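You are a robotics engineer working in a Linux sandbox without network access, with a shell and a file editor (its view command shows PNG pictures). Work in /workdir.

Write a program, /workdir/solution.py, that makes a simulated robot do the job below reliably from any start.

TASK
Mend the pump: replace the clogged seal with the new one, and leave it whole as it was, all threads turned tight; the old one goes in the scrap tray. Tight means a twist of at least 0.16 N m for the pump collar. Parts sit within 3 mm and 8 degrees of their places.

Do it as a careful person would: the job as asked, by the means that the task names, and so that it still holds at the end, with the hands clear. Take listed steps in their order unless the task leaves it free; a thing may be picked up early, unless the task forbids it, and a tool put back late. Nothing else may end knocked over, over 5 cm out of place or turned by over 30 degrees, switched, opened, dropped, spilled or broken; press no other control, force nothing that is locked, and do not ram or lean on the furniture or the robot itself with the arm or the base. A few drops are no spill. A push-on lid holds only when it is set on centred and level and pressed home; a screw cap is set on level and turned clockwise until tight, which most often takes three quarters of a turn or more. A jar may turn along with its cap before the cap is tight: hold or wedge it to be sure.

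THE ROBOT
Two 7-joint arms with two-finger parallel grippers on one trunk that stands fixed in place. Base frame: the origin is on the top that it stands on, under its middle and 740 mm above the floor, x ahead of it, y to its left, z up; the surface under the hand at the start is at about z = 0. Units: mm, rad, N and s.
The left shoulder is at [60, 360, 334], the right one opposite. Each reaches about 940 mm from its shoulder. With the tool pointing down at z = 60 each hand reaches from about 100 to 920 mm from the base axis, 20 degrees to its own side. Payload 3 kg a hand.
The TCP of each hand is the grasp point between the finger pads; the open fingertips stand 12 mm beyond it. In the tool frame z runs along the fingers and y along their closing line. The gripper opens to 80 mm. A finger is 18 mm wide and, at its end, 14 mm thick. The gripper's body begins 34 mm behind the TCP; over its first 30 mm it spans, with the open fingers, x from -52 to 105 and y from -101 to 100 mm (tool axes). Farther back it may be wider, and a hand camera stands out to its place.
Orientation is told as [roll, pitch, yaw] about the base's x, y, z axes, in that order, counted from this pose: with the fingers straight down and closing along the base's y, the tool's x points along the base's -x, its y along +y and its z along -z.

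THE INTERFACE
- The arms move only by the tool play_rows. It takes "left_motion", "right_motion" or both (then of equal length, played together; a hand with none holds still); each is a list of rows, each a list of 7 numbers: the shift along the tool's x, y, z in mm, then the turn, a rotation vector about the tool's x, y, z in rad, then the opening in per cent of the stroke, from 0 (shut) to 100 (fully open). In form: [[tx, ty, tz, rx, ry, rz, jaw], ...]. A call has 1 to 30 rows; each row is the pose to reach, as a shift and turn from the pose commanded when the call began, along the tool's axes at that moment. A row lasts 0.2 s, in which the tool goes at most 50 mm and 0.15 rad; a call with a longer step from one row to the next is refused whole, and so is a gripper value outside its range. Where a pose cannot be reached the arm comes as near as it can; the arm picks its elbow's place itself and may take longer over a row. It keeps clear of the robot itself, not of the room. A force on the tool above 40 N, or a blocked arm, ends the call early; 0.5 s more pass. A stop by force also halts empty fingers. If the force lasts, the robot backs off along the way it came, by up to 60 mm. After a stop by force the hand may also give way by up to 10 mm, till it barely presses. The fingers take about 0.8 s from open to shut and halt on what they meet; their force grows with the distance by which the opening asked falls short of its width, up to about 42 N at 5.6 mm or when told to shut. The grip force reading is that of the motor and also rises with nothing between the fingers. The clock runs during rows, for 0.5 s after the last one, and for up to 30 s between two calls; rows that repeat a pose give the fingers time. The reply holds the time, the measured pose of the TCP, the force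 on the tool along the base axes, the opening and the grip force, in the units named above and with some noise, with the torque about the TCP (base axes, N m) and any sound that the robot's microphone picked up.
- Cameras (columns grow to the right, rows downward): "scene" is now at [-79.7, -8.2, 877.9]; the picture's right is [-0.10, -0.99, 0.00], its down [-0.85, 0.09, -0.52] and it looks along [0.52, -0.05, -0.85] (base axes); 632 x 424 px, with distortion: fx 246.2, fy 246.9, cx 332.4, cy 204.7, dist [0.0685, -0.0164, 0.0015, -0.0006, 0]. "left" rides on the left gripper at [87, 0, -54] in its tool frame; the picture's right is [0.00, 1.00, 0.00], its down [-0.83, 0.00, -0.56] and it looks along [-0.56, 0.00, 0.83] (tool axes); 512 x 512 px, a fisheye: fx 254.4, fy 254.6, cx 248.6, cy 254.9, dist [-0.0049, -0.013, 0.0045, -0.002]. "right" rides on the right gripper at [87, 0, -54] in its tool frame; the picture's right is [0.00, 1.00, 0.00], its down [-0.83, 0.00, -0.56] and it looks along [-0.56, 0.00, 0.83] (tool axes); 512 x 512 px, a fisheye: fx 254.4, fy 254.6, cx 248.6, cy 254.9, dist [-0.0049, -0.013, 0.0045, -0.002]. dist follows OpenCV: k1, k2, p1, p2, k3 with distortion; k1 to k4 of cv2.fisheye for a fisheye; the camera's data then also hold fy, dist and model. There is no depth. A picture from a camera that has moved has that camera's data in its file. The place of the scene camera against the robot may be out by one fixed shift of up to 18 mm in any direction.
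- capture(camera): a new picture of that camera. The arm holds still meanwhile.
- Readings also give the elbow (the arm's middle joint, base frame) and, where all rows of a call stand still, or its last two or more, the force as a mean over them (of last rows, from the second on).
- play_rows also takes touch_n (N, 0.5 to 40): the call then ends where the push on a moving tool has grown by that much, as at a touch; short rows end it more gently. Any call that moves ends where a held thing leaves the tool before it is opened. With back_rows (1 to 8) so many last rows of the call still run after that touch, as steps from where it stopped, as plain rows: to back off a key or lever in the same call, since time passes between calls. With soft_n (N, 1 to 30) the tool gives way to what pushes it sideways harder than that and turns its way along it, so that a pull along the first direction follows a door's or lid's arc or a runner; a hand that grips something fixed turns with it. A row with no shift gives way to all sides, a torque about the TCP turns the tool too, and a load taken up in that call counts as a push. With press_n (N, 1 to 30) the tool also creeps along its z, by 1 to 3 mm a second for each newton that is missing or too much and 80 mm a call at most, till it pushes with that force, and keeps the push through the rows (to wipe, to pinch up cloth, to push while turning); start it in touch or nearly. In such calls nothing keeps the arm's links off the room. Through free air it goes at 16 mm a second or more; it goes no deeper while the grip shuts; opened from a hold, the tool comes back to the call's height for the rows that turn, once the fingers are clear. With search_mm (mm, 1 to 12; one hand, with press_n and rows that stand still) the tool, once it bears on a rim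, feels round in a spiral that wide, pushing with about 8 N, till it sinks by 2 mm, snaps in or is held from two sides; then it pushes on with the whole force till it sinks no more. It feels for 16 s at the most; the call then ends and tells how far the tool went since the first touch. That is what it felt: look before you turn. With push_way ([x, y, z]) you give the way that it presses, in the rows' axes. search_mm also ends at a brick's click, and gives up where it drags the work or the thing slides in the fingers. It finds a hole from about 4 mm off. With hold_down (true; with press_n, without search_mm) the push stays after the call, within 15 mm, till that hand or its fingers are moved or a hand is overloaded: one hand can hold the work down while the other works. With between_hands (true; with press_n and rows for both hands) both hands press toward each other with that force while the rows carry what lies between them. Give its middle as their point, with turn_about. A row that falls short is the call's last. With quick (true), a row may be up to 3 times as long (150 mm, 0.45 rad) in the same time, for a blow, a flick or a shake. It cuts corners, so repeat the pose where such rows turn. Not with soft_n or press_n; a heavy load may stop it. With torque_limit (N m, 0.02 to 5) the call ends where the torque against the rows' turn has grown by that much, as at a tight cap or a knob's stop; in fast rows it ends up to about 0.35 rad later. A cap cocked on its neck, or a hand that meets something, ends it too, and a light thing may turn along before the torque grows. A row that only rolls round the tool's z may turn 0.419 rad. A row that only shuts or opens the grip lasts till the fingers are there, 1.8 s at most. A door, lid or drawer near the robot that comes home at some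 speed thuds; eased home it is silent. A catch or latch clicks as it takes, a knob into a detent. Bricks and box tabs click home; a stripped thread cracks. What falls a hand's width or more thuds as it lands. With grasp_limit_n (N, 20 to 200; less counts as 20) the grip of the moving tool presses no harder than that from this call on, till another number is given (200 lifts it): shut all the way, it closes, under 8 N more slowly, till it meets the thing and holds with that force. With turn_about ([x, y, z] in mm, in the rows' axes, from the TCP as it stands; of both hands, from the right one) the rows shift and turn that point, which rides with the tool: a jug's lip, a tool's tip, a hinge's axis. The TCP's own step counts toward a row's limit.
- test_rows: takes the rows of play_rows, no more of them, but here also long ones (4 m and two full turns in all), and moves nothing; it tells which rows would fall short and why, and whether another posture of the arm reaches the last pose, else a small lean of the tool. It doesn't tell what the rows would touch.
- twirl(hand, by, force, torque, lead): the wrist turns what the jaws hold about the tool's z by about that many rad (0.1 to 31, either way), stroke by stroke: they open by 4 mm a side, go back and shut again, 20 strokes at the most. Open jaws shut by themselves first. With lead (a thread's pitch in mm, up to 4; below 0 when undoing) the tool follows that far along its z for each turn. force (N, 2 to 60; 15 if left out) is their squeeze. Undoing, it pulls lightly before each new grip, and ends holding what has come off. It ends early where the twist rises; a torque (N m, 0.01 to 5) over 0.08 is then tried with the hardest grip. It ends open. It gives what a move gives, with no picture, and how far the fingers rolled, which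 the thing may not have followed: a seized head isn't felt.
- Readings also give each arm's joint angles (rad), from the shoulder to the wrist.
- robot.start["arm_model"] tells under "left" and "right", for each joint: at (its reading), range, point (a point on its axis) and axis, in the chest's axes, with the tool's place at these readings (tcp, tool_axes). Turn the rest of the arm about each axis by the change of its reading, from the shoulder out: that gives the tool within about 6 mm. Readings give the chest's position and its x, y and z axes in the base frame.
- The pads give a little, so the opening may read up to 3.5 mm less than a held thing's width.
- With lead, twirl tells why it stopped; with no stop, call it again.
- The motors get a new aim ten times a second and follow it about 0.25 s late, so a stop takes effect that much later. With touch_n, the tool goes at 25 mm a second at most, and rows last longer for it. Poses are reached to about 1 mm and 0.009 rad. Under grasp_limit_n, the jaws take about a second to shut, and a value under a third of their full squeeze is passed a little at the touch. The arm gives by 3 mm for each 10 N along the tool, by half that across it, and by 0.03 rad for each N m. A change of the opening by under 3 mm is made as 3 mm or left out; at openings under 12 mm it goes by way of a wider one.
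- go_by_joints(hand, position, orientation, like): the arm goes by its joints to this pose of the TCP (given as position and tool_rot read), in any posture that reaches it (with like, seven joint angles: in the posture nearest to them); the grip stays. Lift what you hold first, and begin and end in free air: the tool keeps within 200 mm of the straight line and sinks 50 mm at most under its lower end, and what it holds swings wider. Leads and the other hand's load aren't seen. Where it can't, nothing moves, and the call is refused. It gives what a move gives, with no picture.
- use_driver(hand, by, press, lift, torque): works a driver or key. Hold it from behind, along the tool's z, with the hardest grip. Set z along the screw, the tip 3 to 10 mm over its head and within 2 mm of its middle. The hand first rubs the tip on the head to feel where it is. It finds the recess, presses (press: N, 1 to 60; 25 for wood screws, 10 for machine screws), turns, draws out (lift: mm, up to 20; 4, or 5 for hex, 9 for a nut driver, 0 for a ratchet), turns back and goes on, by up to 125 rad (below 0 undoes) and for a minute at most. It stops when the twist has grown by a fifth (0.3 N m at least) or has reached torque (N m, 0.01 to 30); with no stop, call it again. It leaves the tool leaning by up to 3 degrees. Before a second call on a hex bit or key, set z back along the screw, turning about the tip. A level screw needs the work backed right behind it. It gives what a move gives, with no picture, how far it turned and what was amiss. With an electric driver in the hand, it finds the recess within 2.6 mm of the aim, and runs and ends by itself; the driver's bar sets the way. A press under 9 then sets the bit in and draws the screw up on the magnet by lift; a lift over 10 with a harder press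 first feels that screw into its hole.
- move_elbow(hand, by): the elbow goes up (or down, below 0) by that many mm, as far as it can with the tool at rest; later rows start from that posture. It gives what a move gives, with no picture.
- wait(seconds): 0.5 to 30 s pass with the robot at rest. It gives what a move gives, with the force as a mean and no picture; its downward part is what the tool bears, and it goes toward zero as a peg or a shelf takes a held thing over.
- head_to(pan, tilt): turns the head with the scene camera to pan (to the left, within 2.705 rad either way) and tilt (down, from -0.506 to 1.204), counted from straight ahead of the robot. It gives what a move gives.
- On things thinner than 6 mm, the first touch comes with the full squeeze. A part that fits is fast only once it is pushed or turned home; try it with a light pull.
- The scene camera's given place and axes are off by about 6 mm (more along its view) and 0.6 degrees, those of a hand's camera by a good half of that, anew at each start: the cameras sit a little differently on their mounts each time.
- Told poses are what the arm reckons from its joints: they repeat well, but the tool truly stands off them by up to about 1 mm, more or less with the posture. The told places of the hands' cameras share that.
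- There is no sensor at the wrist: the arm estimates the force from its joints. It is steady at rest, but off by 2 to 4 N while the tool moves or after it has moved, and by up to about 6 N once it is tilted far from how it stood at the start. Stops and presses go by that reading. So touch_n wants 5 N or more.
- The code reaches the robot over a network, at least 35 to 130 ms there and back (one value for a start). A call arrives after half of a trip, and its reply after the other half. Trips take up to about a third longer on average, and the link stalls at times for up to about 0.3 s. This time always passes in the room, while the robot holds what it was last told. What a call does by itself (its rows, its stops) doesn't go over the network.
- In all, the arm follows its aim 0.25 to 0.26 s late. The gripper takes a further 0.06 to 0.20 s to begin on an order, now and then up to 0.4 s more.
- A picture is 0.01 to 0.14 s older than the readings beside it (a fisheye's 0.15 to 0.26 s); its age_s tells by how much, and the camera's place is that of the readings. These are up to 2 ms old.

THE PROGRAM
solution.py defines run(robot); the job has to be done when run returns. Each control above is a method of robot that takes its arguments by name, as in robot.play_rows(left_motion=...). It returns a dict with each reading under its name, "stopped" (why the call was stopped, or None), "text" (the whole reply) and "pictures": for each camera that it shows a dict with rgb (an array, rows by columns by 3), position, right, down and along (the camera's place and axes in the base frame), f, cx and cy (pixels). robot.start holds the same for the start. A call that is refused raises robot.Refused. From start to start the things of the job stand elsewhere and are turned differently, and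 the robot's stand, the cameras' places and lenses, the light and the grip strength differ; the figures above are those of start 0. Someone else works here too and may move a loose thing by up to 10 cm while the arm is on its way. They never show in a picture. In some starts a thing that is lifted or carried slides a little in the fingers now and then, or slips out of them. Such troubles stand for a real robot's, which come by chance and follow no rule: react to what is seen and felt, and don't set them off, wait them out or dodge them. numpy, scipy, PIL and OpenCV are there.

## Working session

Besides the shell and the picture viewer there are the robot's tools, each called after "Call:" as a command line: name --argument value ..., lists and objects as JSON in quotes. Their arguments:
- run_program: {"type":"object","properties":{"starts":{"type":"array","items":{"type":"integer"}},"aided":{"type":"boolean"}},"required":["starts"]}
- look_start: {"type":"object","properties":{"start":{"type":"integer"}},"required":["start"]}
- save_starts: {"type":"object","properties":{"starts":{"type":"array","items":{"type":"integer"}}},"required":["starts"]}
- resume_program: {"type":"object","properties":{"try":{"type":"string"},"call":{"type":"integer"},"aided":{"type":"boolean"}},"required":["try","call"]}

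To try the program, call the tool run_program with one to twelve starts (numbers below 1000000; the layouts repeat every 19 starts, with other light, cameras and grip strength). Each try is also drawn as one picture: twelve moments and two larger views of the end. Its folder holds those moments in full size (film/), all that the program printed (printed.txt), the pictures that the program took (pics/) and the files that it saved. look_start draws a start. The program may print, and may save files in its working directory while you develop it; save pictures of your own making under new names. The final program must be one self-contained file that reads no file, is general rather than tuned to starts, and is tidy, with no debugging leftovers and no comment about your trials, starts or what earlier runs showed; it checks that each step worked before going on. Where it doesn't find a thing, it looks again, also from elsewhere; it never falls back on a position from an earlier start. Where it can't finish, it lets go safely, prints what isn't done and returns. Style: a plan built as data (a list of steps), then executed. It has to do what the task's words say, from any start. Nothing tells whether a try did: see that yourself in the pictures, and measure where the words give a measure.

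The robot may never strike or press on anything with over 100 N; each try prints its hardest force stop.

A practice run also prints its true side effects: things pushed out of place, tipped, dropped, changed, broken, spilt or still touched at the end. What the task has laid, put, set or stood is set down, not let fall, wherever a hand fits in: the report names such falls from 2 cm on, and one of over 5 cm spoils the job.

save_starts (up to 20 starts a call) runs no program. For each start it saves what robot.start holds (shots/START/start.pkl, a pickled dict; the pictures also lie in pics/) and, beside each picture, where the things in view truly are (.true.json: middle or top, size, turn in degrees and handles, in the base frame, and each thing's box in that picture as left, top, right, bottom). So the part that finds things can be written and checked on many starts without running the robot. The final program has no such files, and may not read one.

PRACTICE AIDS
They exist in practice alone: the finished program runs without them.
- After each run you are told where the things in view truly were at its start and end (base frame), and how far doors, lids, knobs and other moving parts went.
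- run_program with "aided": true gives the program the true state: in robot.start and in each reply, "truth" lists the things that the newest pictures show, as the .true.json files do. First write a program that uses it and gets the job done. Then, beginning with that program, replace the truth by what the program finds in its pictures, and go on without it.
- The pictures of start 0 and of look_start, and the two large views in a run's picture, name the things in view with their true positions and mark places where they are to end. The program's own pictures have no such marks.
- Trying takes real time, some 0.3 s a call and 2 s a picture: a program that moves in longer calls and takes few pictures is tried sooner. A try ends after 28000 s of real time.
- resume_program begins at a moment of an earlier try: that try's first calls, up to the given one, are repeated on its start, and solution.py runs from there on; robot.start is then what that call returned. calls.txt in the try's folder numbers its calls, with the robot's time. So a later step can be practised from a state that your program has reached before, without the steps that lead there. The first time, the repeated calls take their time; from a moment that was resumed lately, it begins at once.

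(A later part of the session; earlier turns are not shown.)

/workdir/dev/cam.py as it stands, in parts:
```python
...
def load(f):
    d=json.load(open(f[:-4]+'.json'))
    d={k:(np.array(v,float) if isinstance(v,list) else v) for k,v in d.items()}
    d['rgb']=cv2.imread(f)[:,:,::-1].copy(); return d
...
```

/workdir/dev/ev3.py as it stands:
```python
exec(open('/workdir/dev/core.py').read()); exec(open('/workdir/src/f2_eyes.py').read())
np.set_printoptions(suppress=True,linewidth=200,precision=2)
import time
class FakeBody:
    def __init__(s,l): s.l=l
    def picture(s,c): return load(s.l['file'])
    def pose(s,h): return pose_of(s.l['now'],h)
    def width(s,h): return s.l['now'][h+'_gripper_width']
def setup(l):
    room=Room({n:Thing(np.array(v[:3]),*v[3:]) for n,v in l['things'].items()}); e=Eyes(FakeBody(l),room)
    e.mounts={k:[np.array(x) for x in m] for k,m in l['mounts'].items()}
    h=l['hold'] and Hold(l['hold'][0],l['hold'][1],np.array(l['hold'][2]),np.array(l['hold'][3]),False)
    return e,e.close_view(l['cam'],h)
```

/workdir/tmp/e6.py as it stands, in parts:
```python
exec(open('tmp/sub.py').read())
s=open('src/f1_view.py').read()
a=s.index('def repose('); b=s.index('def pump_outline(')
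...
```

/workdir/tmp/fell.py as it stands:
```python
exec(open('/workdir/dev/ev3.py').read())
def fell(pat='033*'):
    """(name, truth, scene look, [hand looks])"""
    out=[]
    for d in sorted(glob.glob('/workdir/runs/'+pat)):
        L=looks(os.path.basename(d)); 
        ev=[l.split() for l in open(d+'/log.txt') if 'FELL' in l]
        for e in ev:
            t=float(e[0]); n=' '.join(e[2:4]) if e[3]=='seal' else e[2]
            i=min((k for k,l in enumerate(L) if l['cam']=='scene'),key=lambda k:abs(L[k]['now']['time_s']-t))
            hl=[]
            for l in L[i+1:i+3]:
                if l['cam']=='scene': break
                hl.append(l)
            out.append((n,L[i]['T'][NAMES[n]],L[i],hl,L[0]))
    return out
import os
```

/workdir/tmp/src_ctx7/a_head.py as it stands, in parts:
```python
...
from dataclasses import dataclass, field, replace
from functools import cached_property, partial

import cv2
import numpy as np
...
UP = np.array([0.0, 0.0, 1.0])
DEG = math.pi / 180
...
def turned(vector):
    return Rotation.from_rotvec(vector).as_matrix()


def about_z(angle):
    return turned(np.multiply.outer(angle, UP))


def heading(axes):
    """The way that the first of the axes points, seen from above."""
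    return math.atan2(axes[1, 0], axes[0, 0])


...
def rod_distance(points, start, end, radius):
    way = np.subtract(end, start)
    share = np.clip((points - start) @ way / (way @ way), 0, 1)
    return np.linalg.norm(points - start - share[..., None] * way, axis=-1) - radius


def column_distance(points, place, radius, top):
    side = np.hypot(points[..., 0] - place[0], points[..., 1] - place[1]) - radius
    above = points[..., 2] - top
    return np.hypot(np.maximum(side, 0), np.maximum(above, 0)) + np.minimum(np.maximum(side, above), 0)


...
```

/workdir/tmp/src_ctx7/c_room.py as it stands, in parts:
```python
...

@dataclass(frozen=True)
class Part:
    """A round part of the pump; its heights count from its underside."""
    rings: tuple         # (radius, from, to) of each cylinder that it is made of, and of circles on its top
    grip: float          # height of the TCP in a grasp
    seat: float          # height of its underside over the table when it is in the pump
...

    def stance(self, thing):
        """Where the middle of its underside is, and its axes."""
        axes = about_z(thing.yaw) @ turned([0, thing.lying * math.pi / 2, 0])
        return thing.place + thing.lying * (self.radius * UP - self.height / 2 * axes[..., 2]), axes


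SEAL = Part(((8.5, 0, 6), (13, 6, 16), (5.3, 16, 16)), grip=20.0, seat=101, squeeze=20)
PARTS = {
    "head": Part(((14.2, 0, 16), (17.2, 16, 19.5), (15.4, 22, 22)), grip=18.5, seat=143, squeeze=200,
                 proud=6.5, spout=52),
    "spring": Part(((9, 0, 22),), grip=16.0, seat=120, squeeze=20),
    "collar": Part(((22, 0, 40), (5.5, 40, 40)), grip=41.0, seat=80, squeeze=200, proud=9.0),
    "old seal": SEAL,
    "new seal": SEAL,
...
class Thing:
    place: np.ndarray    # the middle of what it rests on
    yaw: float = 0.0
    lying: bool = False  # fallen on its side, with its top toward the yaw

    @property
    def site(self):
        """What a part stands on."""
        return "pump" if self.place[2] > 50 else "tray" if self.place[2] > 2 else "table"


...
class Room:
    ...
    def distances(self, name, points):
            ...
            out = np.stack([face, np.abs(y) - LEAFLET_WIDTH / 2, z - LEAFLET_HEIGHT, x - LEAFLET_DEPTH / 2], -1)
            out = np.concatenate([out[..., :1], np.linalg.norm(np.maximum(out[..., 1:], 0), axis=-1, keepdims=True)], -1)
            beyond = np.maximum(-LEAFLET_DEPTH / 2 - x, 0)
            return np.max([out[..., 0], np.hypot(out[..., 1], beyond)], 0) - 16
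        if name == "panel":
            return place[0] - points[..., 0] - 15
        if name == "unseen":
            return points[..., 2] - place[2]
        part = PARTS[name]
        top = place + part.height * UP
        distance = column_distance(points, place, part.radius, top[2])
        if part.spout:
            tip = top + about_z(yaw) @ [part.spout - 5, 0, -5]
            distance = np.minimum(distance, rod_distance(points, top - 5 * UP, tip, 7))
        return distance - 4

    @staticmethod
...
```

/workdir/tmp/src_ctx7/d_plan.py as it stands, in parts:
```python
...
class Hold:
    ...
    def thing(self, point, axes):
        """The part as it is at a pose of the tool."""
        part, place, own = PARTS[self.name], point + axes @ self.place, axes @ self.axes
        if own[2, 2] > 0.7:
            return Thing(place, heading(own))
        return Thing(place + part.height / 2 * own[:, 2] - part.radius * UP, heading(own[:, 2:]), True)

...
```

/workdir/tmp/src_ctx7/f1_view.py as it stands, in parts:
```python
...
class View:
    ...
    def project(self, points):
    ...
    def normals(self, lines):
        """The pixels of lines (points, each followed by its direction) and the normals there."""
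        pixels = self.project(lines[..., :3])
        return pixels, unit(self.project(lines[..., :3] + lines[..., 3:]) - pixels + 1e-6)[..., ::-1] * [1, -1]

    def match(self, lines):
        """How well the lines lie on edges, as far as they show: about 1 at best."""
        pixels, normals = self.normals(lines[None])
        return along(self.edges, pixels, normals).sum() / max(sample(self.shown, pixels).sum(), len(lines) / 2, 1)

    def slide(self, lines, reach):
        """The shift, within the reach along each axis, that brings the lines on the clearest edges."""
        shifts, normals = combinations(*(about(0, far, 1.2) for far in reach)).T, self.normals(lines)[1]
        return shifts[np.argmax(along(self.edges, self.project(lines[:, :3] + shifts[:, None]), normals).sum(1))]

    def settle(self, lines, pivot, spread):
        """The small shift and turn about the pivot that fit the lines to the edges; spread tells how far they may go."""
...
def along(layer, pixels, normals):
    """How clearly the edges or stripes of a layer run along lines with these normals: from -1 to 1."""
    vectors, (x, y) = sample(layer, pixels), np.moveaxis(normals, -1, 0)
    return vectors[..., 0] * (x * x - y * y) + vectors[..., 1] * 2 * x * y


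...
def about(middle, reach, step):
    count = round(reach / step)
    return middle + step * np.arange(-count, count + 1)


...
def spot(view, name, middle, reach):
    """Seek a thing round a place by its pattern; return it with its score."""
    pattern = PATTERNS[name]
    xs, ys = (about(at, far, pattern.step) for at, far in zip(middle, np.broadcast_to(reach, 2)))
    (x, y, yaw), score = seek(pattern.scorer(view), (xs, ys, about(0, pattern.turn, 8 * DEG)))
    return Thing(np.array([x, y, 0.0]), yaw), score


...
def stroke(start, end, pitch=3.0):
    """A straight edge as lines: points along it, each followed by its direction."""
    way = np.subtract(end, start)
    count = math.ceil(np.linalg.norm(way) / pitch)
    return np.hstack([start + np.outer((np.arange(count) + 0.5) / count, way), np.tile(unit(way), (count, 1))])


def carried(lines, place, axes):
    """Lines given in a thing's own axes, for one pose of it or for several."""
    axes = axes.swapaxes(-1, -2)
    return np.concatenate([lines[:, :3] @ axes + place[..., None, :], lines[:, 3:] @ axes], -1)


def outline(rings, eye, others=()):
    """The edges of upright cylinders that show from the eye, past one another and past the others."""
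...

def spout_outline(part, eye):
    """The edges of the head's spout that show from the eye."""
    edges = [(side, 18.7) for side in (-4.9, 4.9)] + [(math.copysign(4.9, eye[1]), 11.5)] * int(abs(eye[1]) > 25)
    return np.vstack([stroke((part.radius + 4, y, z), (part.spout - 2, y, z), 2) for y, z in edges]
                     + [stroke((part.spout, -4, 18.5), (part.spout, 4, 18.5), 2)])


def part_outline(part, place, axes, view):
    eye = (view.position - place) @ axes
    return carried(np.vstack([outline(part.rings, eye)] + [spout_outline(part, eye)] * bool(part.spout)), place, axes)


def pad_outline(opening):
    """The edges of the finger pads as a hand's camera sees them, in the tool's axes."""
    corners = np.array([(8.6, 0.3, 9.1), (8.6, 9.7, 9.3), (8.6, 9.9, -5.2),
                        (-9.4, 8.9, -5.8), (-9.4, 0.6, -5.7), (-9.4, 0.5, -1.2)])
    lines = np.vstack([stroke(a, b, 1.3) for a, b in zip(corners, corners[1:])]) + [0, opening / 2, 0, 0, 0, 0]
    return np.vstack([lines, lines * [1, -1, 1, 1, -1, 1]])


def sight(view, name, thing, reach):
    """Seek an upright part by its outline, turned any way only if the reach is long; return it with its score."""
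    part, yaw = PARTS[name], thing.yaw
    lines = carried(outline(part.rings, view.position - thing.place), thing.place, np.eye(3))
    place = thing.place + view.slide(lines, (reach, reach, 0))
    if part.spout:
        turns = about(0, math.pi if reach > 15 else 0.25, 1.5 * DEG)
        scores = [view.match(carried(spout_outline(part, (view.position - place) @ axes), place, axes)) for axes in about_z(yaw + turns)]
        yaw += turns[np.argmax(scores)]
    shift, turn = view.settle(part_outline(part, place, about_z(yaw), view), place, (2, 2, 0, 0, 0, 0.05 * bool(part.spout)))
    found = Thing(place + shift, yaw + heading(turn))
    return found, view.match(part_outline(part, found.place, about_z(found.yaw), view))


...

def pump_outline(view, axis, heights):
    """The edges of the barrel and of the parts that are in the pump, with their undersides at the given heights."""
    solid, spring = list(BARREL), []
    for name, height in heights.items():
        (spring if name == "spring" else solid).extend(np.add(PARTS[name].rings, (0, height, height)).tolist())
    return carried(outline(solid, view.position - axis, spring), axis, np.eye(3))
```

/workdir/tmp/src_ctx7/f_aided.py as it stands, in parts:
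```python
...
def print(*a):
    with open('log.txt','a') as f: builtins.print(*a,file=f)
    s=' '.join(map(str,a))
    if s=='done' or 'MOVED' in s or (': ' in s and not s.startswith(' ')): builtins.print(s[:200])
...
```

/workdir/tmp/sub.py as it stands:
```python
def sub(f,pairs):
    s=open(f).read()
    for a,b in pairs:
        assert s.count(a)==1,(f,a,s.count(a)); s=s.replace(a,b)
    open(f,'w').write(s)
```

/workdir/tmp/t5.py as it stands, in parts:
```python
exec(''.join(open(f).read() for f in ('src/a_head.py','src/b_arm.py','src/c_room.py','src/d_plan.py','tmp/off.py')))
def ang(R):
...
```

View /workdir/tmp/m1.png

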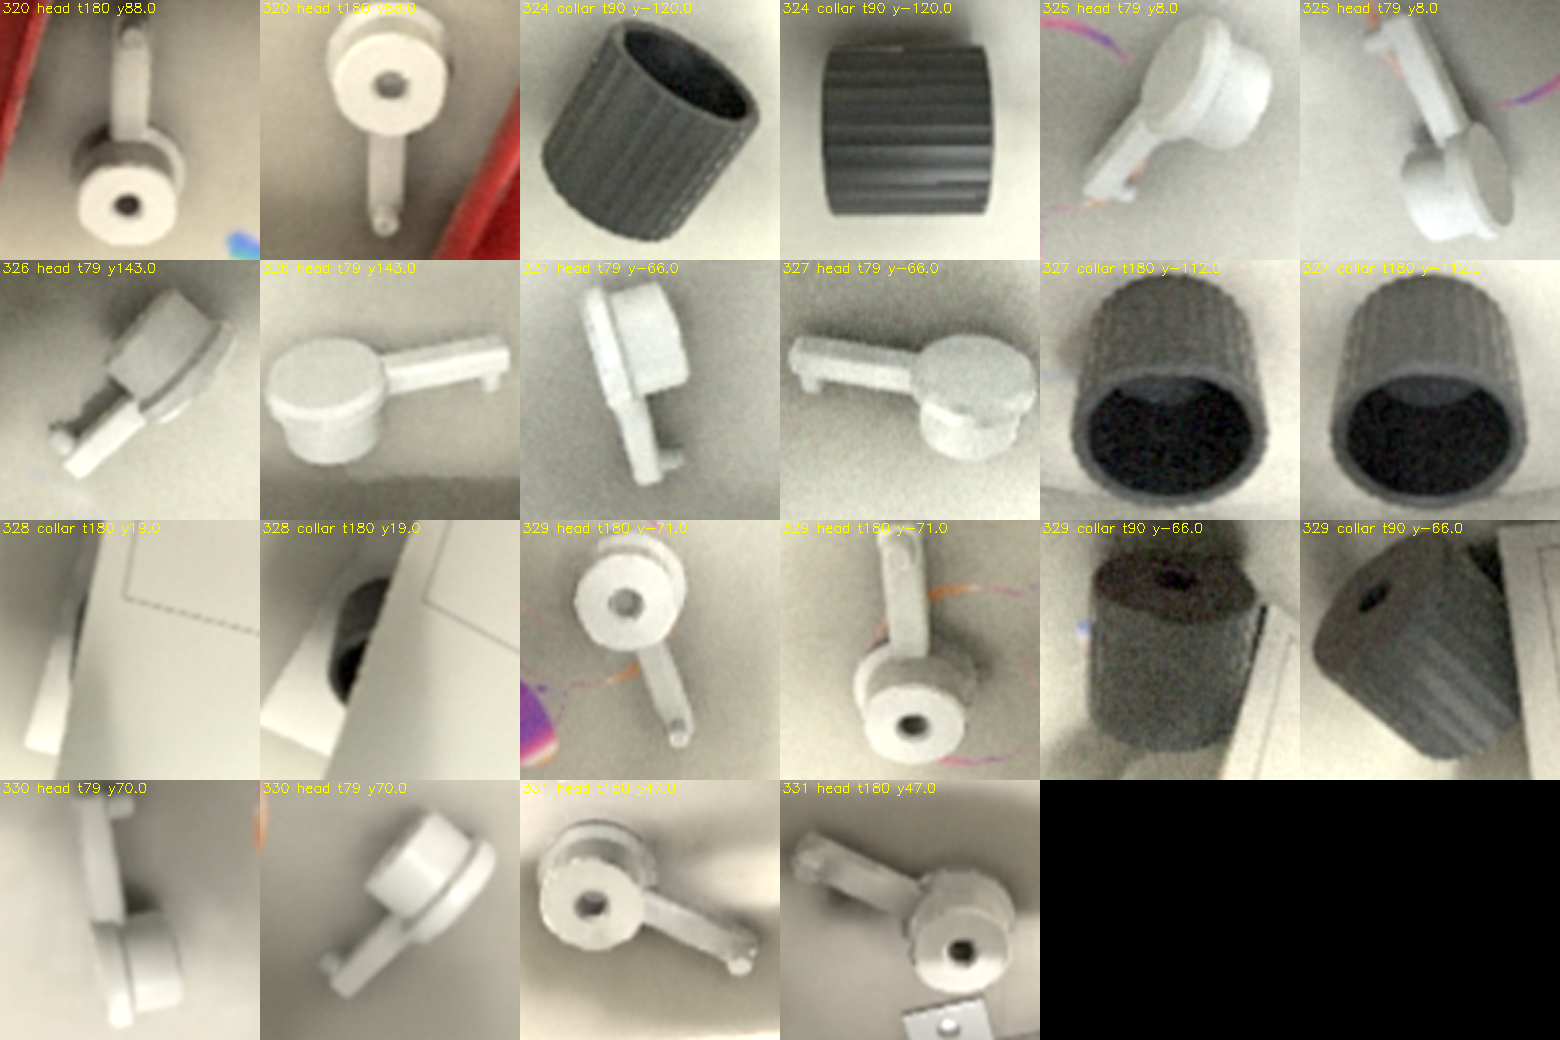

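View /workdir/tmp/m2.png

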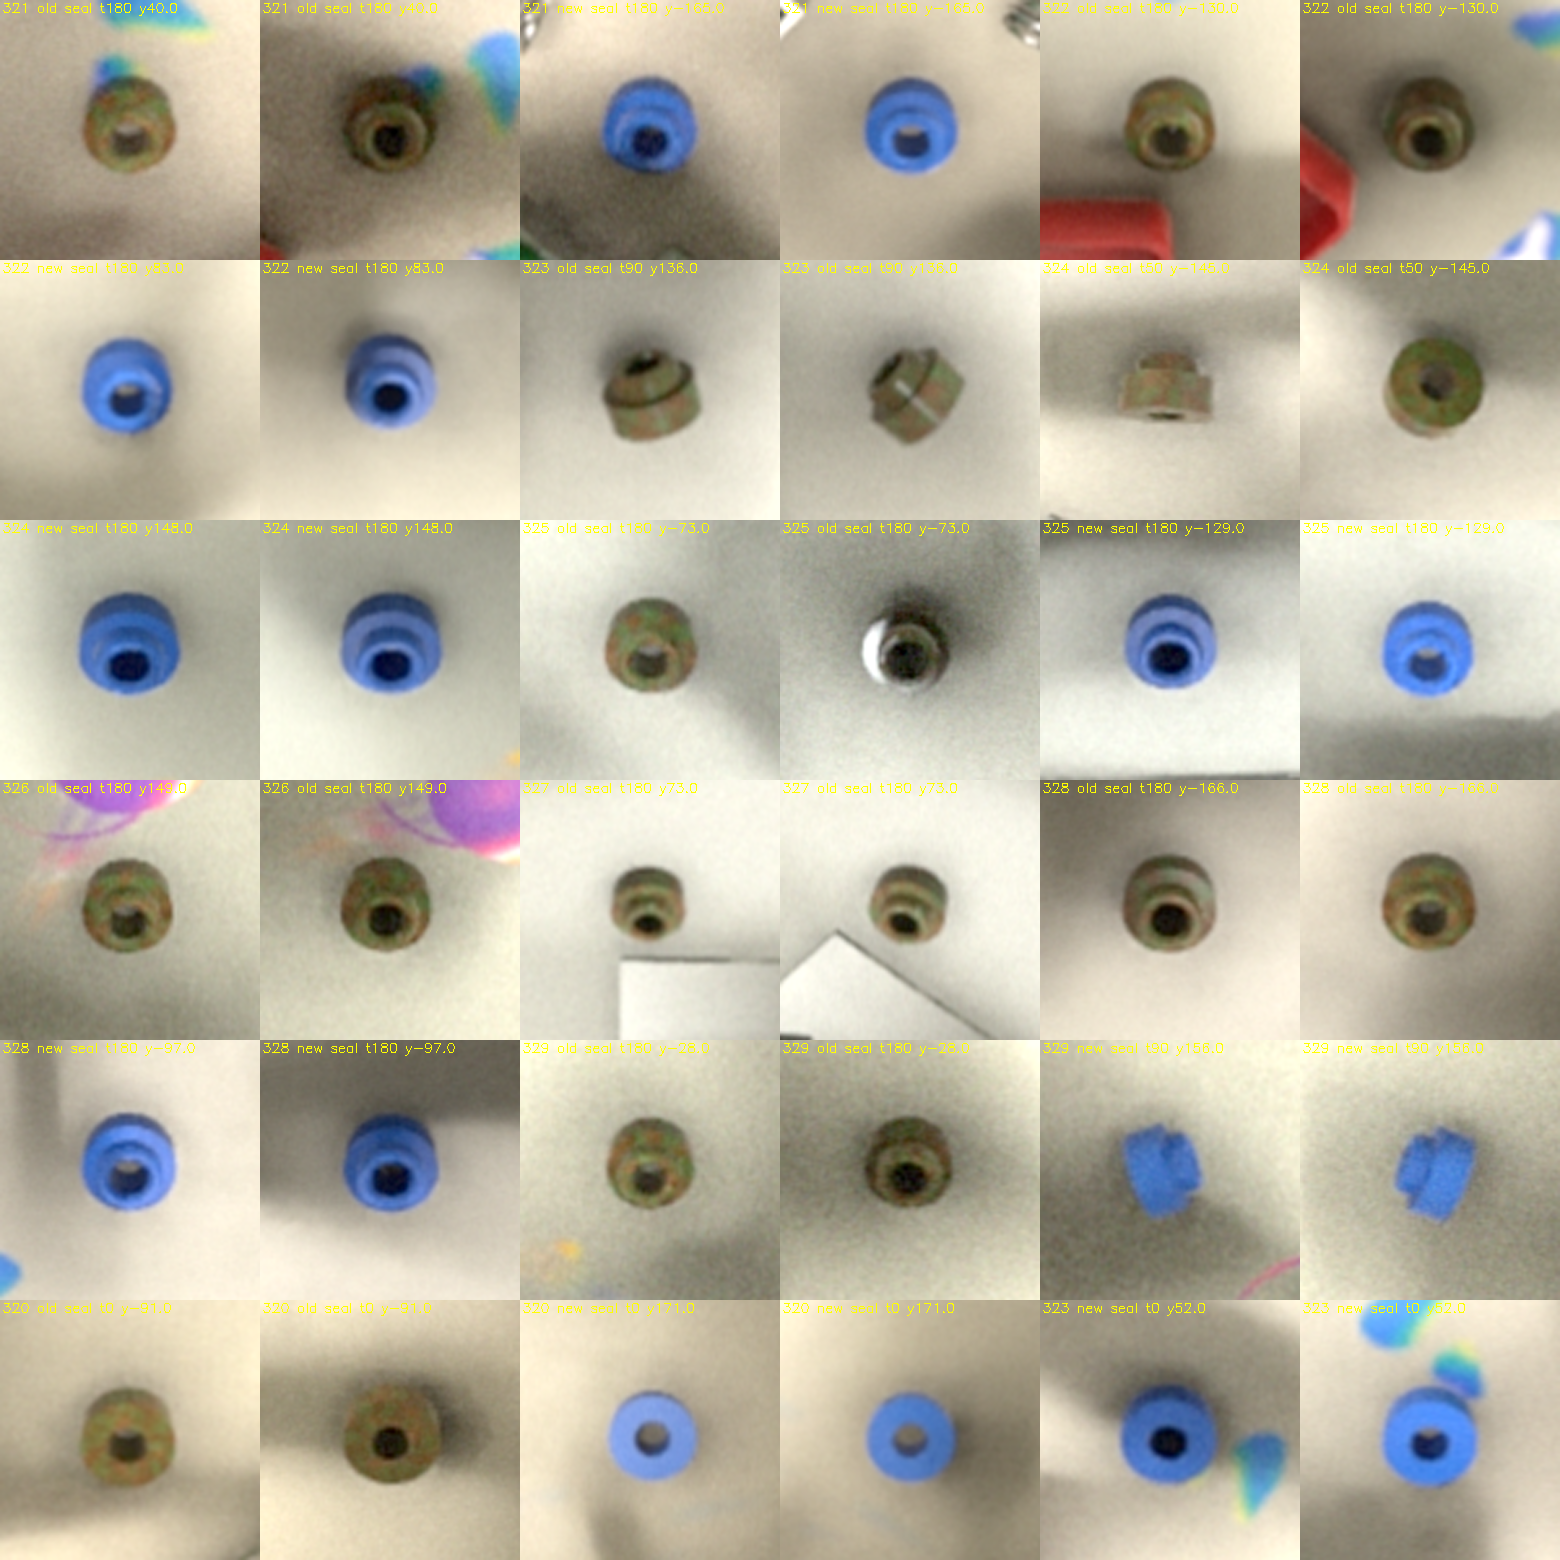

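```bash
cd /workdir && export OMP_NUM_THREADS=1 && python3 - <<'EOF'
exec(open('tmp/sub.py').read())
sub('src/c_room.py',[
("""@dataclass(frozen=True)
class Part:
    \"\"\"A round part of the pump; its heights count from its underside.\"\"\"
    rings: tuple         # (radius, from, to) of each cylinder that it is made of, and of circles on its top
""","""UPRIGHT, ON_SIDE, UPSIDE_DOWN = (0, 0), (90, 0), (180, 90)    # degrees of tilt, and of twist about the own axis


@dataclass(frozen=True)
class Part:
    \"\"\"A round part of the pump; its heights count from its underside.\"\"\"
    rings: tuple         # (radius, from, to) of each cylinder that it is made of, and of circles on its ends
    lies: tuple          # the ways in which it can rest when it is not upright
"""),
("""    def stance(self, thing):
        \"\"\"Where the middle of its underside is, and its axes.\"\"\"
        axes = about_z(thing.yaw) @ turned([0, thing.lying * math.pi / 2, 0])
        return thing.place + thing.lying * (self.radius * UP - self.height / 2 * axes[..., 2]), axes
""","""    def depth(self, axes):
        \"\"\"How far it reaches down from its middle when it is turned to these axes.\"\"\"
        across, up = np.hypot(axes[..., 0, 2:], axes[..., 1, 2:]), axes[..., 2, 2:]
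        return np.max([radius * across + (self.height / 2 - end) * up for radius, *ends in self.rings for end in ends], 0)

    def foot(self, place, axes):
        \"\"\"Where the middle of its underside is when it rests on a place, turned to these axes.\"\"\"
        return place + self.depth(axes) * UP - self.height / 2 * axes[..., 2]
"""),
("""SEAL = Part(((8.5, 0, 6), (13, 6, 16), (5.3, 16, 16)), grip=20.0, seat=101, squeeze=20)
PARTS = {
    "head": Part(((14.2, 0, 16), (17.2, 16, 19.5), (15.4, 22, 22)), grip=18.5, seat=143, squeeze=200,
                 proud=6.5, spout=52),
    "spring": Part(((9, 0, 22),), grip=16.0, seat=120, squeeze=20),
    "collar": Part(((22, 0, 40), (5.5, 40, 40)), grip=41.0, seat=80, squeeze=200, proud=9.0),
""","""SEAL = Part(((5.3, 0, 0), (8.5, 0, 6), (13, 6, 16), (5.3, 16, 16)), ((50, 0), ON_SIDE, UPSIDE_DOWN),
            grip=20.0, seat=101, squeeze=20)
PARTS = {
    "head": Part(((3.9, 0, 0), (14.2, 0, 16), (17.2, 16, 19.5), (15.4, 22, 22)), ((79, 77), (79, -77), UPSIDE_DOWN),
                 grip=18.5, seat=143, squeeze=200, proud=6.5, spout=52),
    "spring": Part(((9, 0, 22),), (ON_SIDE,), grip=16.0, seat=120, squeeze=20),
    "collar": Part(((18.6, 0, 0), (22, 0, 40), (5.5, 40, 40)), (ON_SIDE, UPSIDE_DOWN),
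                   grip=41.0, seat=80, squeeze=200, proud=9.0),
"""),
("""    lying: bool = False  # fallen on its side, with its top toward the yaw
""","""    lie: tuple = UPRIGHT  # a part that has fallen tilts toward its yaw

    @property
    def axes(self):
        return Rotation.from_euler("ZYZ", (self.yaw / DEG, *self.lie), degrees=True).as_matrix()

    @property
    def fallen(self):
        return self.lie != UPRIGHT

    @property
    def on_side(self):
        return self.lie not in (UPRIGHT, UPSIDE_DOWN)
"""),
("""        part = PARTS[name]
        top = place + part.height * UP
        distance = column_distance(points, place, part.radius, top[2])
        if part.spout:
            tip = top + about_z(yaw) @ [part.spout - 5, 0, -5]
            distance = np.minimum(distance, rod_distance(points, top - 5 * UP, tip, 7))
        return distance - 4
""","""        part, axes = PARTS[name], self.things[name].axes
        points = (points - place - part.depth(axes) * UP) @ axes
        distance = column_distance(np.abs(points), (0, 0), part.radius, part.height / 2)
        if part.spout:
            distance = np.minimum(distance, rod_distance(points, 6 * UP, (part.spout - 5, 0, 6), 7))
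        return distance - 4
"""),
])
s=open('src/f1_view.py').read()
a=s.index("def spout_outline"); b=s.index("def pad_outline")
s=s[:a]+'''def spout_outline(part, eye):
    """The edges of the head's spout that show from the eye."""
    across, up = math.copysign(4.9, eye[1]), 15.1 + math.copysign(3.6, eye[2] - 15)
    faces = [[(-4.9, up), (4.9, up)]] * int(abs(eye[2] - 15) > 20) + [[(across, 11.5), (across, 18.7)]] * int(abs(eye[1]) > 25)
    return np.vstack([stroke((part.radius + 4, *edge), (part.spout - 2, *edge), 2) for edge in set(sum(faces, []))]
                     + [stroke((part.spout, *a), (part.spout, *b), 2) for a, b in faces] + [np.empty((0, 6))])


def part_outline(view, part, thing, body=True, spout=True):
    axes = thing.axes
    foot = part.foot(thing.place, axes)
    eye = (view.position - foot) @ axes
    lines = ([outline(part.rings, eye)] if body else []) + ([spout_outline(part, eye)] if spout and part.spout else [])
    return carried(np.vstack(lines), foot, axes)


'''+s[b:]
a=s.index("def sight(view"); b=s.index("def pump_outline")
s=s[:a]+'''def sight(view, name, thing, reach, sweep=0.25):
    """Seek a part by its outline, within reach of its place and within sweep of its yaw; return it with its score."""
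    part = PARTS[name]

    def slid(yaw):
        lines = part_outline(view, part, replace(thing, yaw=yaw), spout=thing.on_side)
        shift = view.slide(lines, (reach, reach, 0))
        return view.match(lines + np.r_[shift, 0, 0, 0]), Thing(thing.place + shift, yaw, thing.lie)

    found = max(map(slid, about(thing.yaw, sweep * thing.on_side, (8 if part.spout else 12) * DEG)), key=itemgetter(0))[1]
    if part.spout:
        found = max((replace(found, yaw=yaw) for yaw in about(found.yaw, 0.08 if thing.on_side else sweep, 1.5 * DEG)),
                    key=lambda trial: view.match(part_outline(view, part, trial, body=False)))
    spread = (2, 2, 0, 0, 0, 0.05 * bool(part.spout or thing.on_side))
    shift, turn = view.settle(part_outline(view, part, found), found.place, spread)
    found = Thing(found.place + shift, found.yaw + heading(turn), found.lie)
    return found, view.match(part_outline(view, part, found))


def coiling(view, spring):
    """How well the stripes in the picture run along the coils of the spring."""
    part, axes = PARTS["spring"], spring.axes
    foot = part.foot(spring.place, axes)
    coils = [(part.radius - 0.7, height, height) for height in np.arange(1, part.height, 2)]
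    lines = outline(coils, (view.position - foot) @ axes, [(part.radius - 0.9, 0, part.height)])
    return along(view.stripes, *view.normals(carried(lines, foot, axes)[None])).mean()


def sight_spring(view, thing, reach):
    """Seek the spring by its grain, and tell by its coils how it stands or lies; return it with its score."""
    found, score = spot(view, "spring", thing.place, reach)
    if score < 0.4:
        return found, 0.0
    standing = spot(view, "standing spring", found.place, 9)[0]
    lying = max((Thing(found.place, yaw, ON_SIDE) for yaw in about(thing.yaw, math.pi / 2, 5 * DEG)), key=partial(coiling, view))
    found = standing if coiling(view, standing) > 0.78 * coiling(view, lying) else lying
    return found, (score + coiling(view, found)) / 2


'''+s[b:]
open('src/f1_view.py','w').write(s)
sub('src/a_head.py',[("from functools import cached_property, partial\n","from functools import cached_property, partial\nfrom operator import itemgetter\n")])
EOF
sed -i 's/room=Room({n:Thing(np.array(v\[:3\]),\*v\[3:\])/room=Room({n:Thing(np.array(v[:3]),v[3],(ON_SIDE if v[4:5]==[True] else tuple(v[4]) if v[4:5] and v[4] else UPRIGHT))/; s/^    h=l\[.hold.\] and .*/    from types import SimpleNamespace as NS; h=l["hold"] and NS(name=l["hold"][0],hand=l["hold"][1],place=np.array(l["hold"][2]),axes=np.array(l["hold"][3]))/' dev/ev3.py
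cat > tmp/i4.py <<'EOF'
exec(open('/workdir/tmp/fell.py').read())
F=fell(); rng=np.random.default_rng(1)
for n,t,s,hl,_ in sorted(F,key=lambda f:(f[0][-4:],f[1]['tilt'])):
    if n=='spring': continue
    for l in hl:
        e,v=setup(l); v.edges; t0=time.time()
        p=np.array([*t['centre'][:2],0.])+np.r_[rng.uniform(-5,5,2),0]
        R=[sight(v,n,Thing(p,0.0,lie),24 if n=='head' else 14,math.pi) for lie in (UPRIGHT,*PARTS[n].lies)]
        sc=np.array([r[1] for r in R]); b=R[sc.argmax()][0]
        c=PARTS[n].foot(b.place,b.axes)+b.axes@[17.4*(n=='head'),0,PARTS[n].height/2]
        o=np.sort(sc)[::-1]
        print(l['run'][-3:],n,t['tilt'],'OK ' if b.lie[0]==t['tilt'] else 'BAD',sc,'margin %.2f'%(o[0]-o[1]),(c-t['centre']).round(1),'%.1fs'%(time.time()-t0))
EOF
python3 tmp/i4.py
```

```text
321 head 0 OK  [0.62 0.37 0.38 0.29] margin 0.25 [-1.  -0.7  0. ] 2.3s
321 head 0 OK  [0.5  0.17 0.27 0.33] margin 0.16 [-0.2 -0.5  0. ] 2.2s
322 head 0 OK  [0.58 0.24 0.29 0.43] margin 0.15 [ 0.2 -0.3  0. ] 2.1s
322 head 0 OK  [0.48 0.29 0.28 0.36] margin 0.12 [ 1.4  0.1 -0. ] 2.2s
323 head 0 OK  [0.68 0.26 0.26 0.37] margin 0.32 [-0.1  0.2  0. ] 2.3s
323 head 0 OK  [0.48 0.27 0.3  0.34] margin 0.14 [0.5 0.7 0. ] 2.4s
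324 head 0 OK  [0.59 0.33 0.37 0.26] margin 0.22 [1.2 0.1 0. ] 2.4s
324 head 0 OK  [0.65 0.32 0.35 0.36] margin 0.28 [0.3 1.  0. ] 2.3s
328 head 0 OK  [0.57 0.3  0.3  0.36] margin 0.20 [-0.   0.4  0. ] 2.4s
328 head 0 OK  [0.64 0.32 0.32 0.38] margin 0.27 [0.1 0.2 0. ] 2.3s
325 head 79 OK  [0.28 0.52 0.36 0.21] margin 0.16 [-1.7 -0.9  0.2] 2.3s
325 head 79 OK  [0.2  0.43 0.31 0.22] margin 0.11 [-1.8 -0.5  0.2] 2.7s
326 head 79 OK  [0.17 0.36 0.46 0.18] margin 0.10 [0.  0.6 0.2] 2.4s
326 head 79 OK  [0.34 0.51 0.6  0.32] margin 0.09 [-0.   1.1  0.2] 2.5s
327 head 79 OK  [0.23 0.55 0.45 0.18] margin 0.10 [-2.   0.9  0.2] 2.5s
327 head 79 OK  [0.32 0.65 0.44 0.34] margin 0.21 [-1.5  0.9  0.2] 2.5s
330 head 79 OK  [0.11 0.21 0.31 0.11] margin 0.10 [1.8 0.2 0.2] 2.5s
330 head 79 OK  [0.21 0.3  0.46 0.19] margin 0.16 [1.2 0.7 0.2] 2.3s
320 head 180 OK  [0.35 0.26 0.21 0.54] margin 0.19 [ 1.  -0.2  0. ] 2.3s
320 head 180 OK  [0.53 0.19 0.2  0.67] margin 0.14 [0.7 0.6 0. ] 2.6s
329 head 180 OK  [0.54 0.12 0.18 0.66] margin 0.12 [-1.  -0.3  0. ] 2.3s
329 head 180 OK  [0.31 0.2  0.21 0.49] margin 0.18 [0.6 0.2 0. ] 2.4s
331 head 180 OK  [0.37 0.2  0.26 0.46] margin 0.09 [0.1 0.7 0. ] 2.2s
331 head 180 OK  [0.3  0.25 0.24 0.48] margin 0.19 [-0.8  1.3  0. ] 2.5s
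320 collar 0 OK  [0.88 0.49 0.59] margin 0.29 [-0.4  0.3  0. ] 0.2s
320 collar 0 OK  [0.9  0.49 0.6 ] margin 0.30 [-0.9 -0.6  0. ] 0.2s
321 collar 0 OK  [0.62 0.33 0.38] margin 0.24 [ 0.4 -1.4  0. ] 0.2s
321 collar 0 OK  [0.86 0.33 0.57] margin 0.29 [-0.6 -0.7  0. ] 0.2s
322 collar 0 OK  [0.92 0.49 0.61] margin 0.30 [0.4 0.4 0. ] 0.2s
322 collar 0 OK  [0.94 0.46 0.63] margin 0.31 [0.4 0.2 0. ] 0.2s
323 collar 0 OK  [0.9  0.43 0.6 ] margin 0.30 [-0.1 -0.1  0. ] 0.2s
323 collar 0 OK  [0.86 0.38 0.58] margin 0.28 [0.1 0.1 0. ] 0.2s
325 collar 0 OK  [0.8  0.38 0.59] margin 0.21 [-0.2 -0.   0. ] 0.2s
325 collar 0 OK  [0.86 0.53 0.58] margin 0.29 [-0.2 -0.   0. ] 0.2s
326 collar 0 OK  [0.85 0.35 0.59] margin 0.26 [0.2 0.  0. ] 0.2s
326 collar 0 OK  [0.92 0.46 0.61] margin 0.31 [-0.7 -0.3  0. ] 0.2s
330 collar 0 OK  [0.89 0.46 0.6 ] margin 0.29 [ 0.2 -0.   0. ] 0.2s
330 collar 0 OK  [0.93 0.51 0.63] margin 0.30 [0.9 0.5 0. ] 0.2s
331 collar 0 OK  [0.93 0.47 0.63] margin 0.30 [-0.4  1.4  0. ] 0.2s
331 collar 0 OK  [0.82 0.37 0.53] margin 0.29 [-0.4  1.2  0. ] 0.2s
324 collar 90 OK  [0.3  0.73 0.25] margin 0.43 [ 0.1  0.  -1. ] 0.2s
324 collar 90 OK  [0.27 0.93 0.24] margin 0.67 [ 1.1  0.6 -1. ] 0.2s
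329 collar 90 OK  [0.22 0.48 0.18] margin 0.26 [-0.7 -0.6  0. ] 0.2s
329 collar 90 OK  [0.26 0.8  0.19] margin 0.54 [1.7 1.4 0. ] 0.2s
327 collar 180 OK  [0.66 0.51 0.67] margin 0.01 [-0.6 -0.3  0. ] 0.2s
327 collar 180 OK  [0.69 0.46 0.71] margin 0.02 [-0.6 -0.1  0. ] 0.2s
328 collar 180 BAD [0.16 0.42 0.17] margin 0.25 [ 1.9 -0.9 -1. ] 0.2s
328 collar 180 BAD [0.3  0.38 0.26] margin 0.08 [-5.9 -4.8 -1. ] 0.2s
320 old seal 0 OK  [0.79 0.55 0.32 0.39] margin 0.24 [-0.8 -0.7  0. ] 0.3s
320 old seal 0 OK  [0.63 0.44 0.27 0.27] margin 0.18 [-0.3 -0.4  0. ] 0.3s
320 new seal 0 OK  [0.96 0.55 0.3  0.51] margin 0.41 [0.9 0.4 0. ] 0.3s
320 new seal 0 OK  [0.92 0.56 0.29 0.49] margin 0.36 [1.  0.7 0. ] 0.3s
323 new seal 0 OK  [0.79 0.6  0.34 0.35] margin 0.20 [-0.4 -0.2  0. ] 0.3s
323 new seal 0 OK  [0.86 0.63 0.39 0.42] margin 0.24 [-0.3  0.   0. ] 0.3s
326 new seal 0 OK  [0.91 0.68 0.43 0.41] margin 0.24 [ 0.4 -0.3  0. ] 0.3s
326 new seal 0 OK  [0.97 0.68 0.4  0.45] margin 0.29 [ 0.2 -1.   0. ] 0.3s
327 new seal 0 OK  [0.88 0.61 0.38 0.42] margin 0.26 [-0.9 -0.1  0. ] 0.3s
327 new seal 0 OK  [0.86 0.61 0.33 0.4 ] margin 0.25 [-0.7 -0.3  0. ] 0.3s
330 old seal 0 OK  [0.88 0.62 0.4  0.46] margin 0.26 [-0.6 -0.8  0. ] 0.3s
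330 old seal 0 OK  [0.91 0.61 0.43 0.47] margin 0.30 [-1. -1.  0.] 0.3s
330 new seal 0 OK  [0.93 0.67 0.38 0.42] margin 0.25 [ 0.4 -0.2  0. ] 0.3s
330 new seal 0 OK  [0.91 0.72 0.42 0.37] margin 0.18 [ 0.2 -0.8  0. ] 0.3s
331 old seal 0 OK  [0.7  0.52 0.29 0.34] margin 0.18 [-0.5  0.6  0. ] 0.3s
331 old seal 0 OK  [0.76 0.61 0.36 0.36] margin 0.15 [-0.5 -0.2  0. ] 0.3s
331 new seal 0 OK  [0.86 0.69 0.39 0.37] margin 0.17 [-1.2  0.3  0. ] 0.3s
331 new seal 0 OK  [0.91 0.67 0.38 0.43] margin 0.24 [-0.8  0.7  0. ] 0.3s
324 old seal 50 OK  [0.21 0.36 0.06 0.21] margin 0.15 [ 1.2 -0.2  0.7] 0.3s
324 old seal 50 OK  [0.45 0.75 0.31 0.25] margin 0.30 [ 0.4 -0.1  0.7] 0.3s
323 old seal 90 OK  [0.37 0.49 0.58 0.29] margin 0.09 [-0.  -0.2  0. ] 0.3s
323 old seal 90 OK  [0.26 0.45 0.52 0.25] margin 0.06 [-0.1 -0.2  0. ] 0.3s
329 new seal 90 BAD [0.31 0.37 0.35 0.24] margin 0.02 [-3.1 -5.5 -1.3] 0.3s
329 new seal 90 OK  [0.26 0.36 0.38 0.26] margin 0.02 [-0.1 -0.2 -0. ] 0.3s
321 old seal 180 BAD [0.48 0.45 0.3  0.47] margin 0.01 [1.3 2.8 0. ] 0.3s
321 old seal 180 OK  [0.34 0.35 0.22 0.36] margin 0.01 [0.1 0.5 0. ] 0.3s
321 new seal 180 BAD [0.49 0.38 0.23 0.47] margin 0.02 [ 1.4 -1.3  0. ] 0.3s
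321 new seal 180 BAD [0.6  0.49 0.3  0.59] margin 0.01 [1.9 1.5 0. ] 0.3s
322 old seal 180 BAD [0.54 0.5  0.34 0.51] margin 0.04 [-0.1  2.5  0. ] 0.3s
322 old seal 180 OK  [0.41 0.42 0.27 0.47] margin 0.06 [ 0.1 -0.1  0. ] 0.3s
322 new seal 180 BAD [0.61 0.55 0.29 0.52] margin 0.06 [1.9 1.4 0. ] 0.3s
322 new seal 180 OK  [0.52 0.42 0.28 0.54] margin 0.02 [-1.2  0.2  0. ] 0.3s
324 new seal 180 OK  [0.55 0.57 0.42 0.67] margin 0.10 [-0.2  0.2  0. ] 0.3s
324 new seal 180 OK  [0.58 0.53 0.46 0.69] margin 0.11 [-0.  -0.3  0. ] 0.3s
325 old seal 180 BAD [0.63 0.52 0.35 0.53] margin 0.10 [ 1.6 -2.3  0. ] 0.3s
325 old seal 180 BAD [0.36 0.36 0.24 0.34] margin 0.00 [-0.6 -0.9  3.7] 0.3s
325 new seal 180 OK  [0.62 0.55 0.34 0.64] margin 0.02 [-0.4 -0.9  0. ] 0.3s
325 new seal 180 BAD [0.64 0.54 0.31 0.6 ] margin 0.04 [-0.6  1.6  0. ] 0.3s
326 old seal 180 BAD [0.63 0.59 0.34 0.58] margin 0.04 [-2.6  0.6  0. ] 0.3s
326 old seal 180 BAD [0.63 0.58 0.33 0.55] margin 0.05 [-2.7 -1.8  0. ] 0.3s
327 old seal 180 OK  [0.56 0.5  0.45 0.59] margin 0.03 [ 0.6 -0.1  0. ] 0.3s
327 old seal 180 OK  [0.6  0.6  0.5  0.62] margin 0.02 [0.5 0.8 0. ] 0.3s
328 old seal 180 OK  [0.63 0.62 0.34 0.66] margin 0.02 [-0.2 -0.2  0. ] 0.3s
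328 old seal 180 OK  [0.58 0.52 0.33 0.61] margin 0.03 [0.5 0.7 0. ] 0.3s
328 new seal 180 BAD [0.63 0.54 0.31 0.62] margin 0.01 [-3.6 -0.2  0. ] 0.3s
328 new seal 180 BAD [0.6  0.48 0.31 0.58] margin 0.02 [ 0.5 -3.3  0. ] 0.3s
329 old seal 180 BAD [0.57 0.53 0.33 0.53] margin 0.03 [3.2 1.7 0. ] 0.3s
329 old seal 180 BAD [0.5  0.5  0.29 0.5 ] margin 0.01 [-3.   3.2  3.7] 0.3s
```

```bash
cd /workdir && export OMP_NUM_THREADS=1 && cat > tmp/i5.py <<'EOF'
exec(open('/workdir/tmp/fell.py').read())
F=fell(); rng=np.random.default_rng(1); D=[]
for n,t,s,hl,_ in sorted(F,key=lambda f:(f[0][-4:],f[1]['tilt'])):
    if n=='spring' or t['centre'][2]==23 and t['tilt']==180: continue
    for l in hl:
        e,v=setup(l)
        p=np.array([*t['centre'][:2],0.])+np.r_[rng.uniform(-5,5,2),0]
        R=[sight(v,n,Thing(p,0.0,lie),24 if n=='head' else 14,math.pi) for lie in (UPRIGHT,*PARTS[n].lies)]
        rec=[]
        for f,sc in R:
            L=part_outline(v,PARTS[n],f); px,nr=v.normals(L[None]); a=along(v.edges,px,nr)[0]
            ln=np.linalg.norm(v.project(L[:,:3]+L[:,3:]/np.linalg.norm(L[:,3:],axis=1,keepdims=True))-px[0],axis=1)
            rec.append((f.lie,sc,a,ln,px[0],f))
        D.append((l['run'][-3:],n,t,rec,l['file']))
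pickle.dump([(a,b,c,[(r[0],r[1],r[2],r[3],r[4],(r[5].place,r[5].yaw)) for r in rec],f) for a,b,c,rec,f in D],open('tmp/cls.pkl','wb'))
EOF
python3 tmp/i5.py; cat > tmp/i6.py <<'EOF'
import pickle,numpy as np,collections
np.set_printoptions(precision=2,suppress=True,linewidth=200)
D=pickle.load(open('tmp/cls.pkl','rb'))
def ev(name,f):
    M=collections.defaultdict(list)
    for run,n,t,rec,_ in D:
        s=np.array([f(*r[1:5]) for r in rec]); ok=np.array([r[0][0]==t['tilt'] for r in rec])
        M[(n[-4:],t['tilt'])].append(s[ok].max()/s[~ok].max())
    print(name,' | '.join('%s%d %.2f %.2f'%(k[0],k[1],min(m),np.median(m)) for k,m in M.items()))
for al in (0,.5,.75,1): ev('N^%.2f'%al,lambda sc,a,ln,px: sc*len(a)**al)
for lam in (0,.1,.2): ev('px %.2f'%lam,lambda sc,a,ln,px: ((a-lam)*ln).sum())
ev('pos',lambda sc,a,ln,px: np.maximum(a,0).sum())
ev('sq',lambda sc,a,ln,px: (np.maximum(a,0)**2).sum())
ev('sqpx',lambda sc,a,ln,px: (np.maximum(a,0)**2*ln).sum())
EOF
python3 tmp/i6.py
```

```text
N^0.00 head0 1.33 1.57 | head79 1.76 2.04 | head180 1.22 1.39 | llar0 1.36 1.49 | llar90 2.14 2.74 | llar180 1.02 1.02 | seal0 1.24 1.40 | seal50 1.66 1.69 | seal90 0.94 1.13 | seal180 0.85 0.98
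N^0.50 head0 1.30 1.54 | head79 1.80 2.17 | head180 1.27 1.43 | llar0 1.21 1.33 | llar90 2.15 2.77 | llar180 1.14 1.14 | seal0 1.24 1.39 | seal50 1.51 1.59 | seal90 1.13 1.35 | seal180 1.04 1.20
N^0.75 head0 1.29 1.51 | head79 1.82 2.23 | head180 1.28 1.44 | llar0 1.14 1.26 | llar90 2.16 2.66 | llar180 1.20 1.21 | seal0 1.25 1.38 | seal50 1.42 1.54 | seal90 1.23 1.47 | seal180 1.16 1.33
N^1.00 head0 1.27 1.48 | head79 1.83 2.32 | head180 1.29 1.47 | llar0 1.08 1.19 | llar90 2.02 2.53 | llar180 1.27 1.28 | seal0 1.21 1.32 | seal50 1.33 1.50 | seal90 1.35 1.54 | seal180 1.28 1.48
px 0.00 head0 1.37 1.58 | head79 1.75 2.03 | head180 1.25 1.38 | llar0 1.10 1.23 | llar90 1.86 2.26 | llar180 1.33 1.34 | seal0 1.25 1.36 | seal50 1.19 1.44 | seal90 1.26 1.36 | seal180 1.26 1.47
px 0.10 head0 1.50 1.79 | head79 2.09 2.97 | head180 1.31 1.52 | llar0 1.20 1.32 | llar90 2.76 3.48 | llar180 1.34 1.35 | seal0 1.29 1.47 | seal50 1.73 1.81 | seal90 1.33 1.51 | seal180 1.22 1.47
px 0.20 head0 1.76 2.21 | head79 -20.70 3.57 | head180 1.41 1.85 | llar0 1.39 1.47 | llar90 5.52 11.77 | llar180 1.36 1.37 | seal0 1.35 1.61 | seal50 2.27 7.94 | seal90 1.47 1.72 | seal180 1.15 1.46
pos head0 1.24 1.48 | head79 1.73 2.17 | head180 1.25 1.47 | llar0 1.08 1.19 | llar90 2.01 2.47 | llar180 1.25 1.27 | seal0 1.21 1.31 | seal50 1.40 1.53 | seal90 1.45 1.60 | seal180 1.27 1.47
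sq head0 1.18 1.63 | head79 1.63 2.48 | head180 1.22 1.50 | llar0 1.06 1.19 | llar90 2.16 3.40 | llar180 1.17 1.17 | seal0 1.33 1.49 | seal50 1.62 1.85 | seal90 1.48 1.69 | seal180 1.32 1.53
sqpx head0 1.32 1.70 | head79 1.55 2.13 | head180 1.19 1.42 | llar0 1.09 1.23 | llar90 1.87 3.19 | llar180 1.21 1.21 | seal0 1.34 1.49 | seal50 1.44 1.79 | seal90 1.34 1.46 | seal180 1.30 1.56
```

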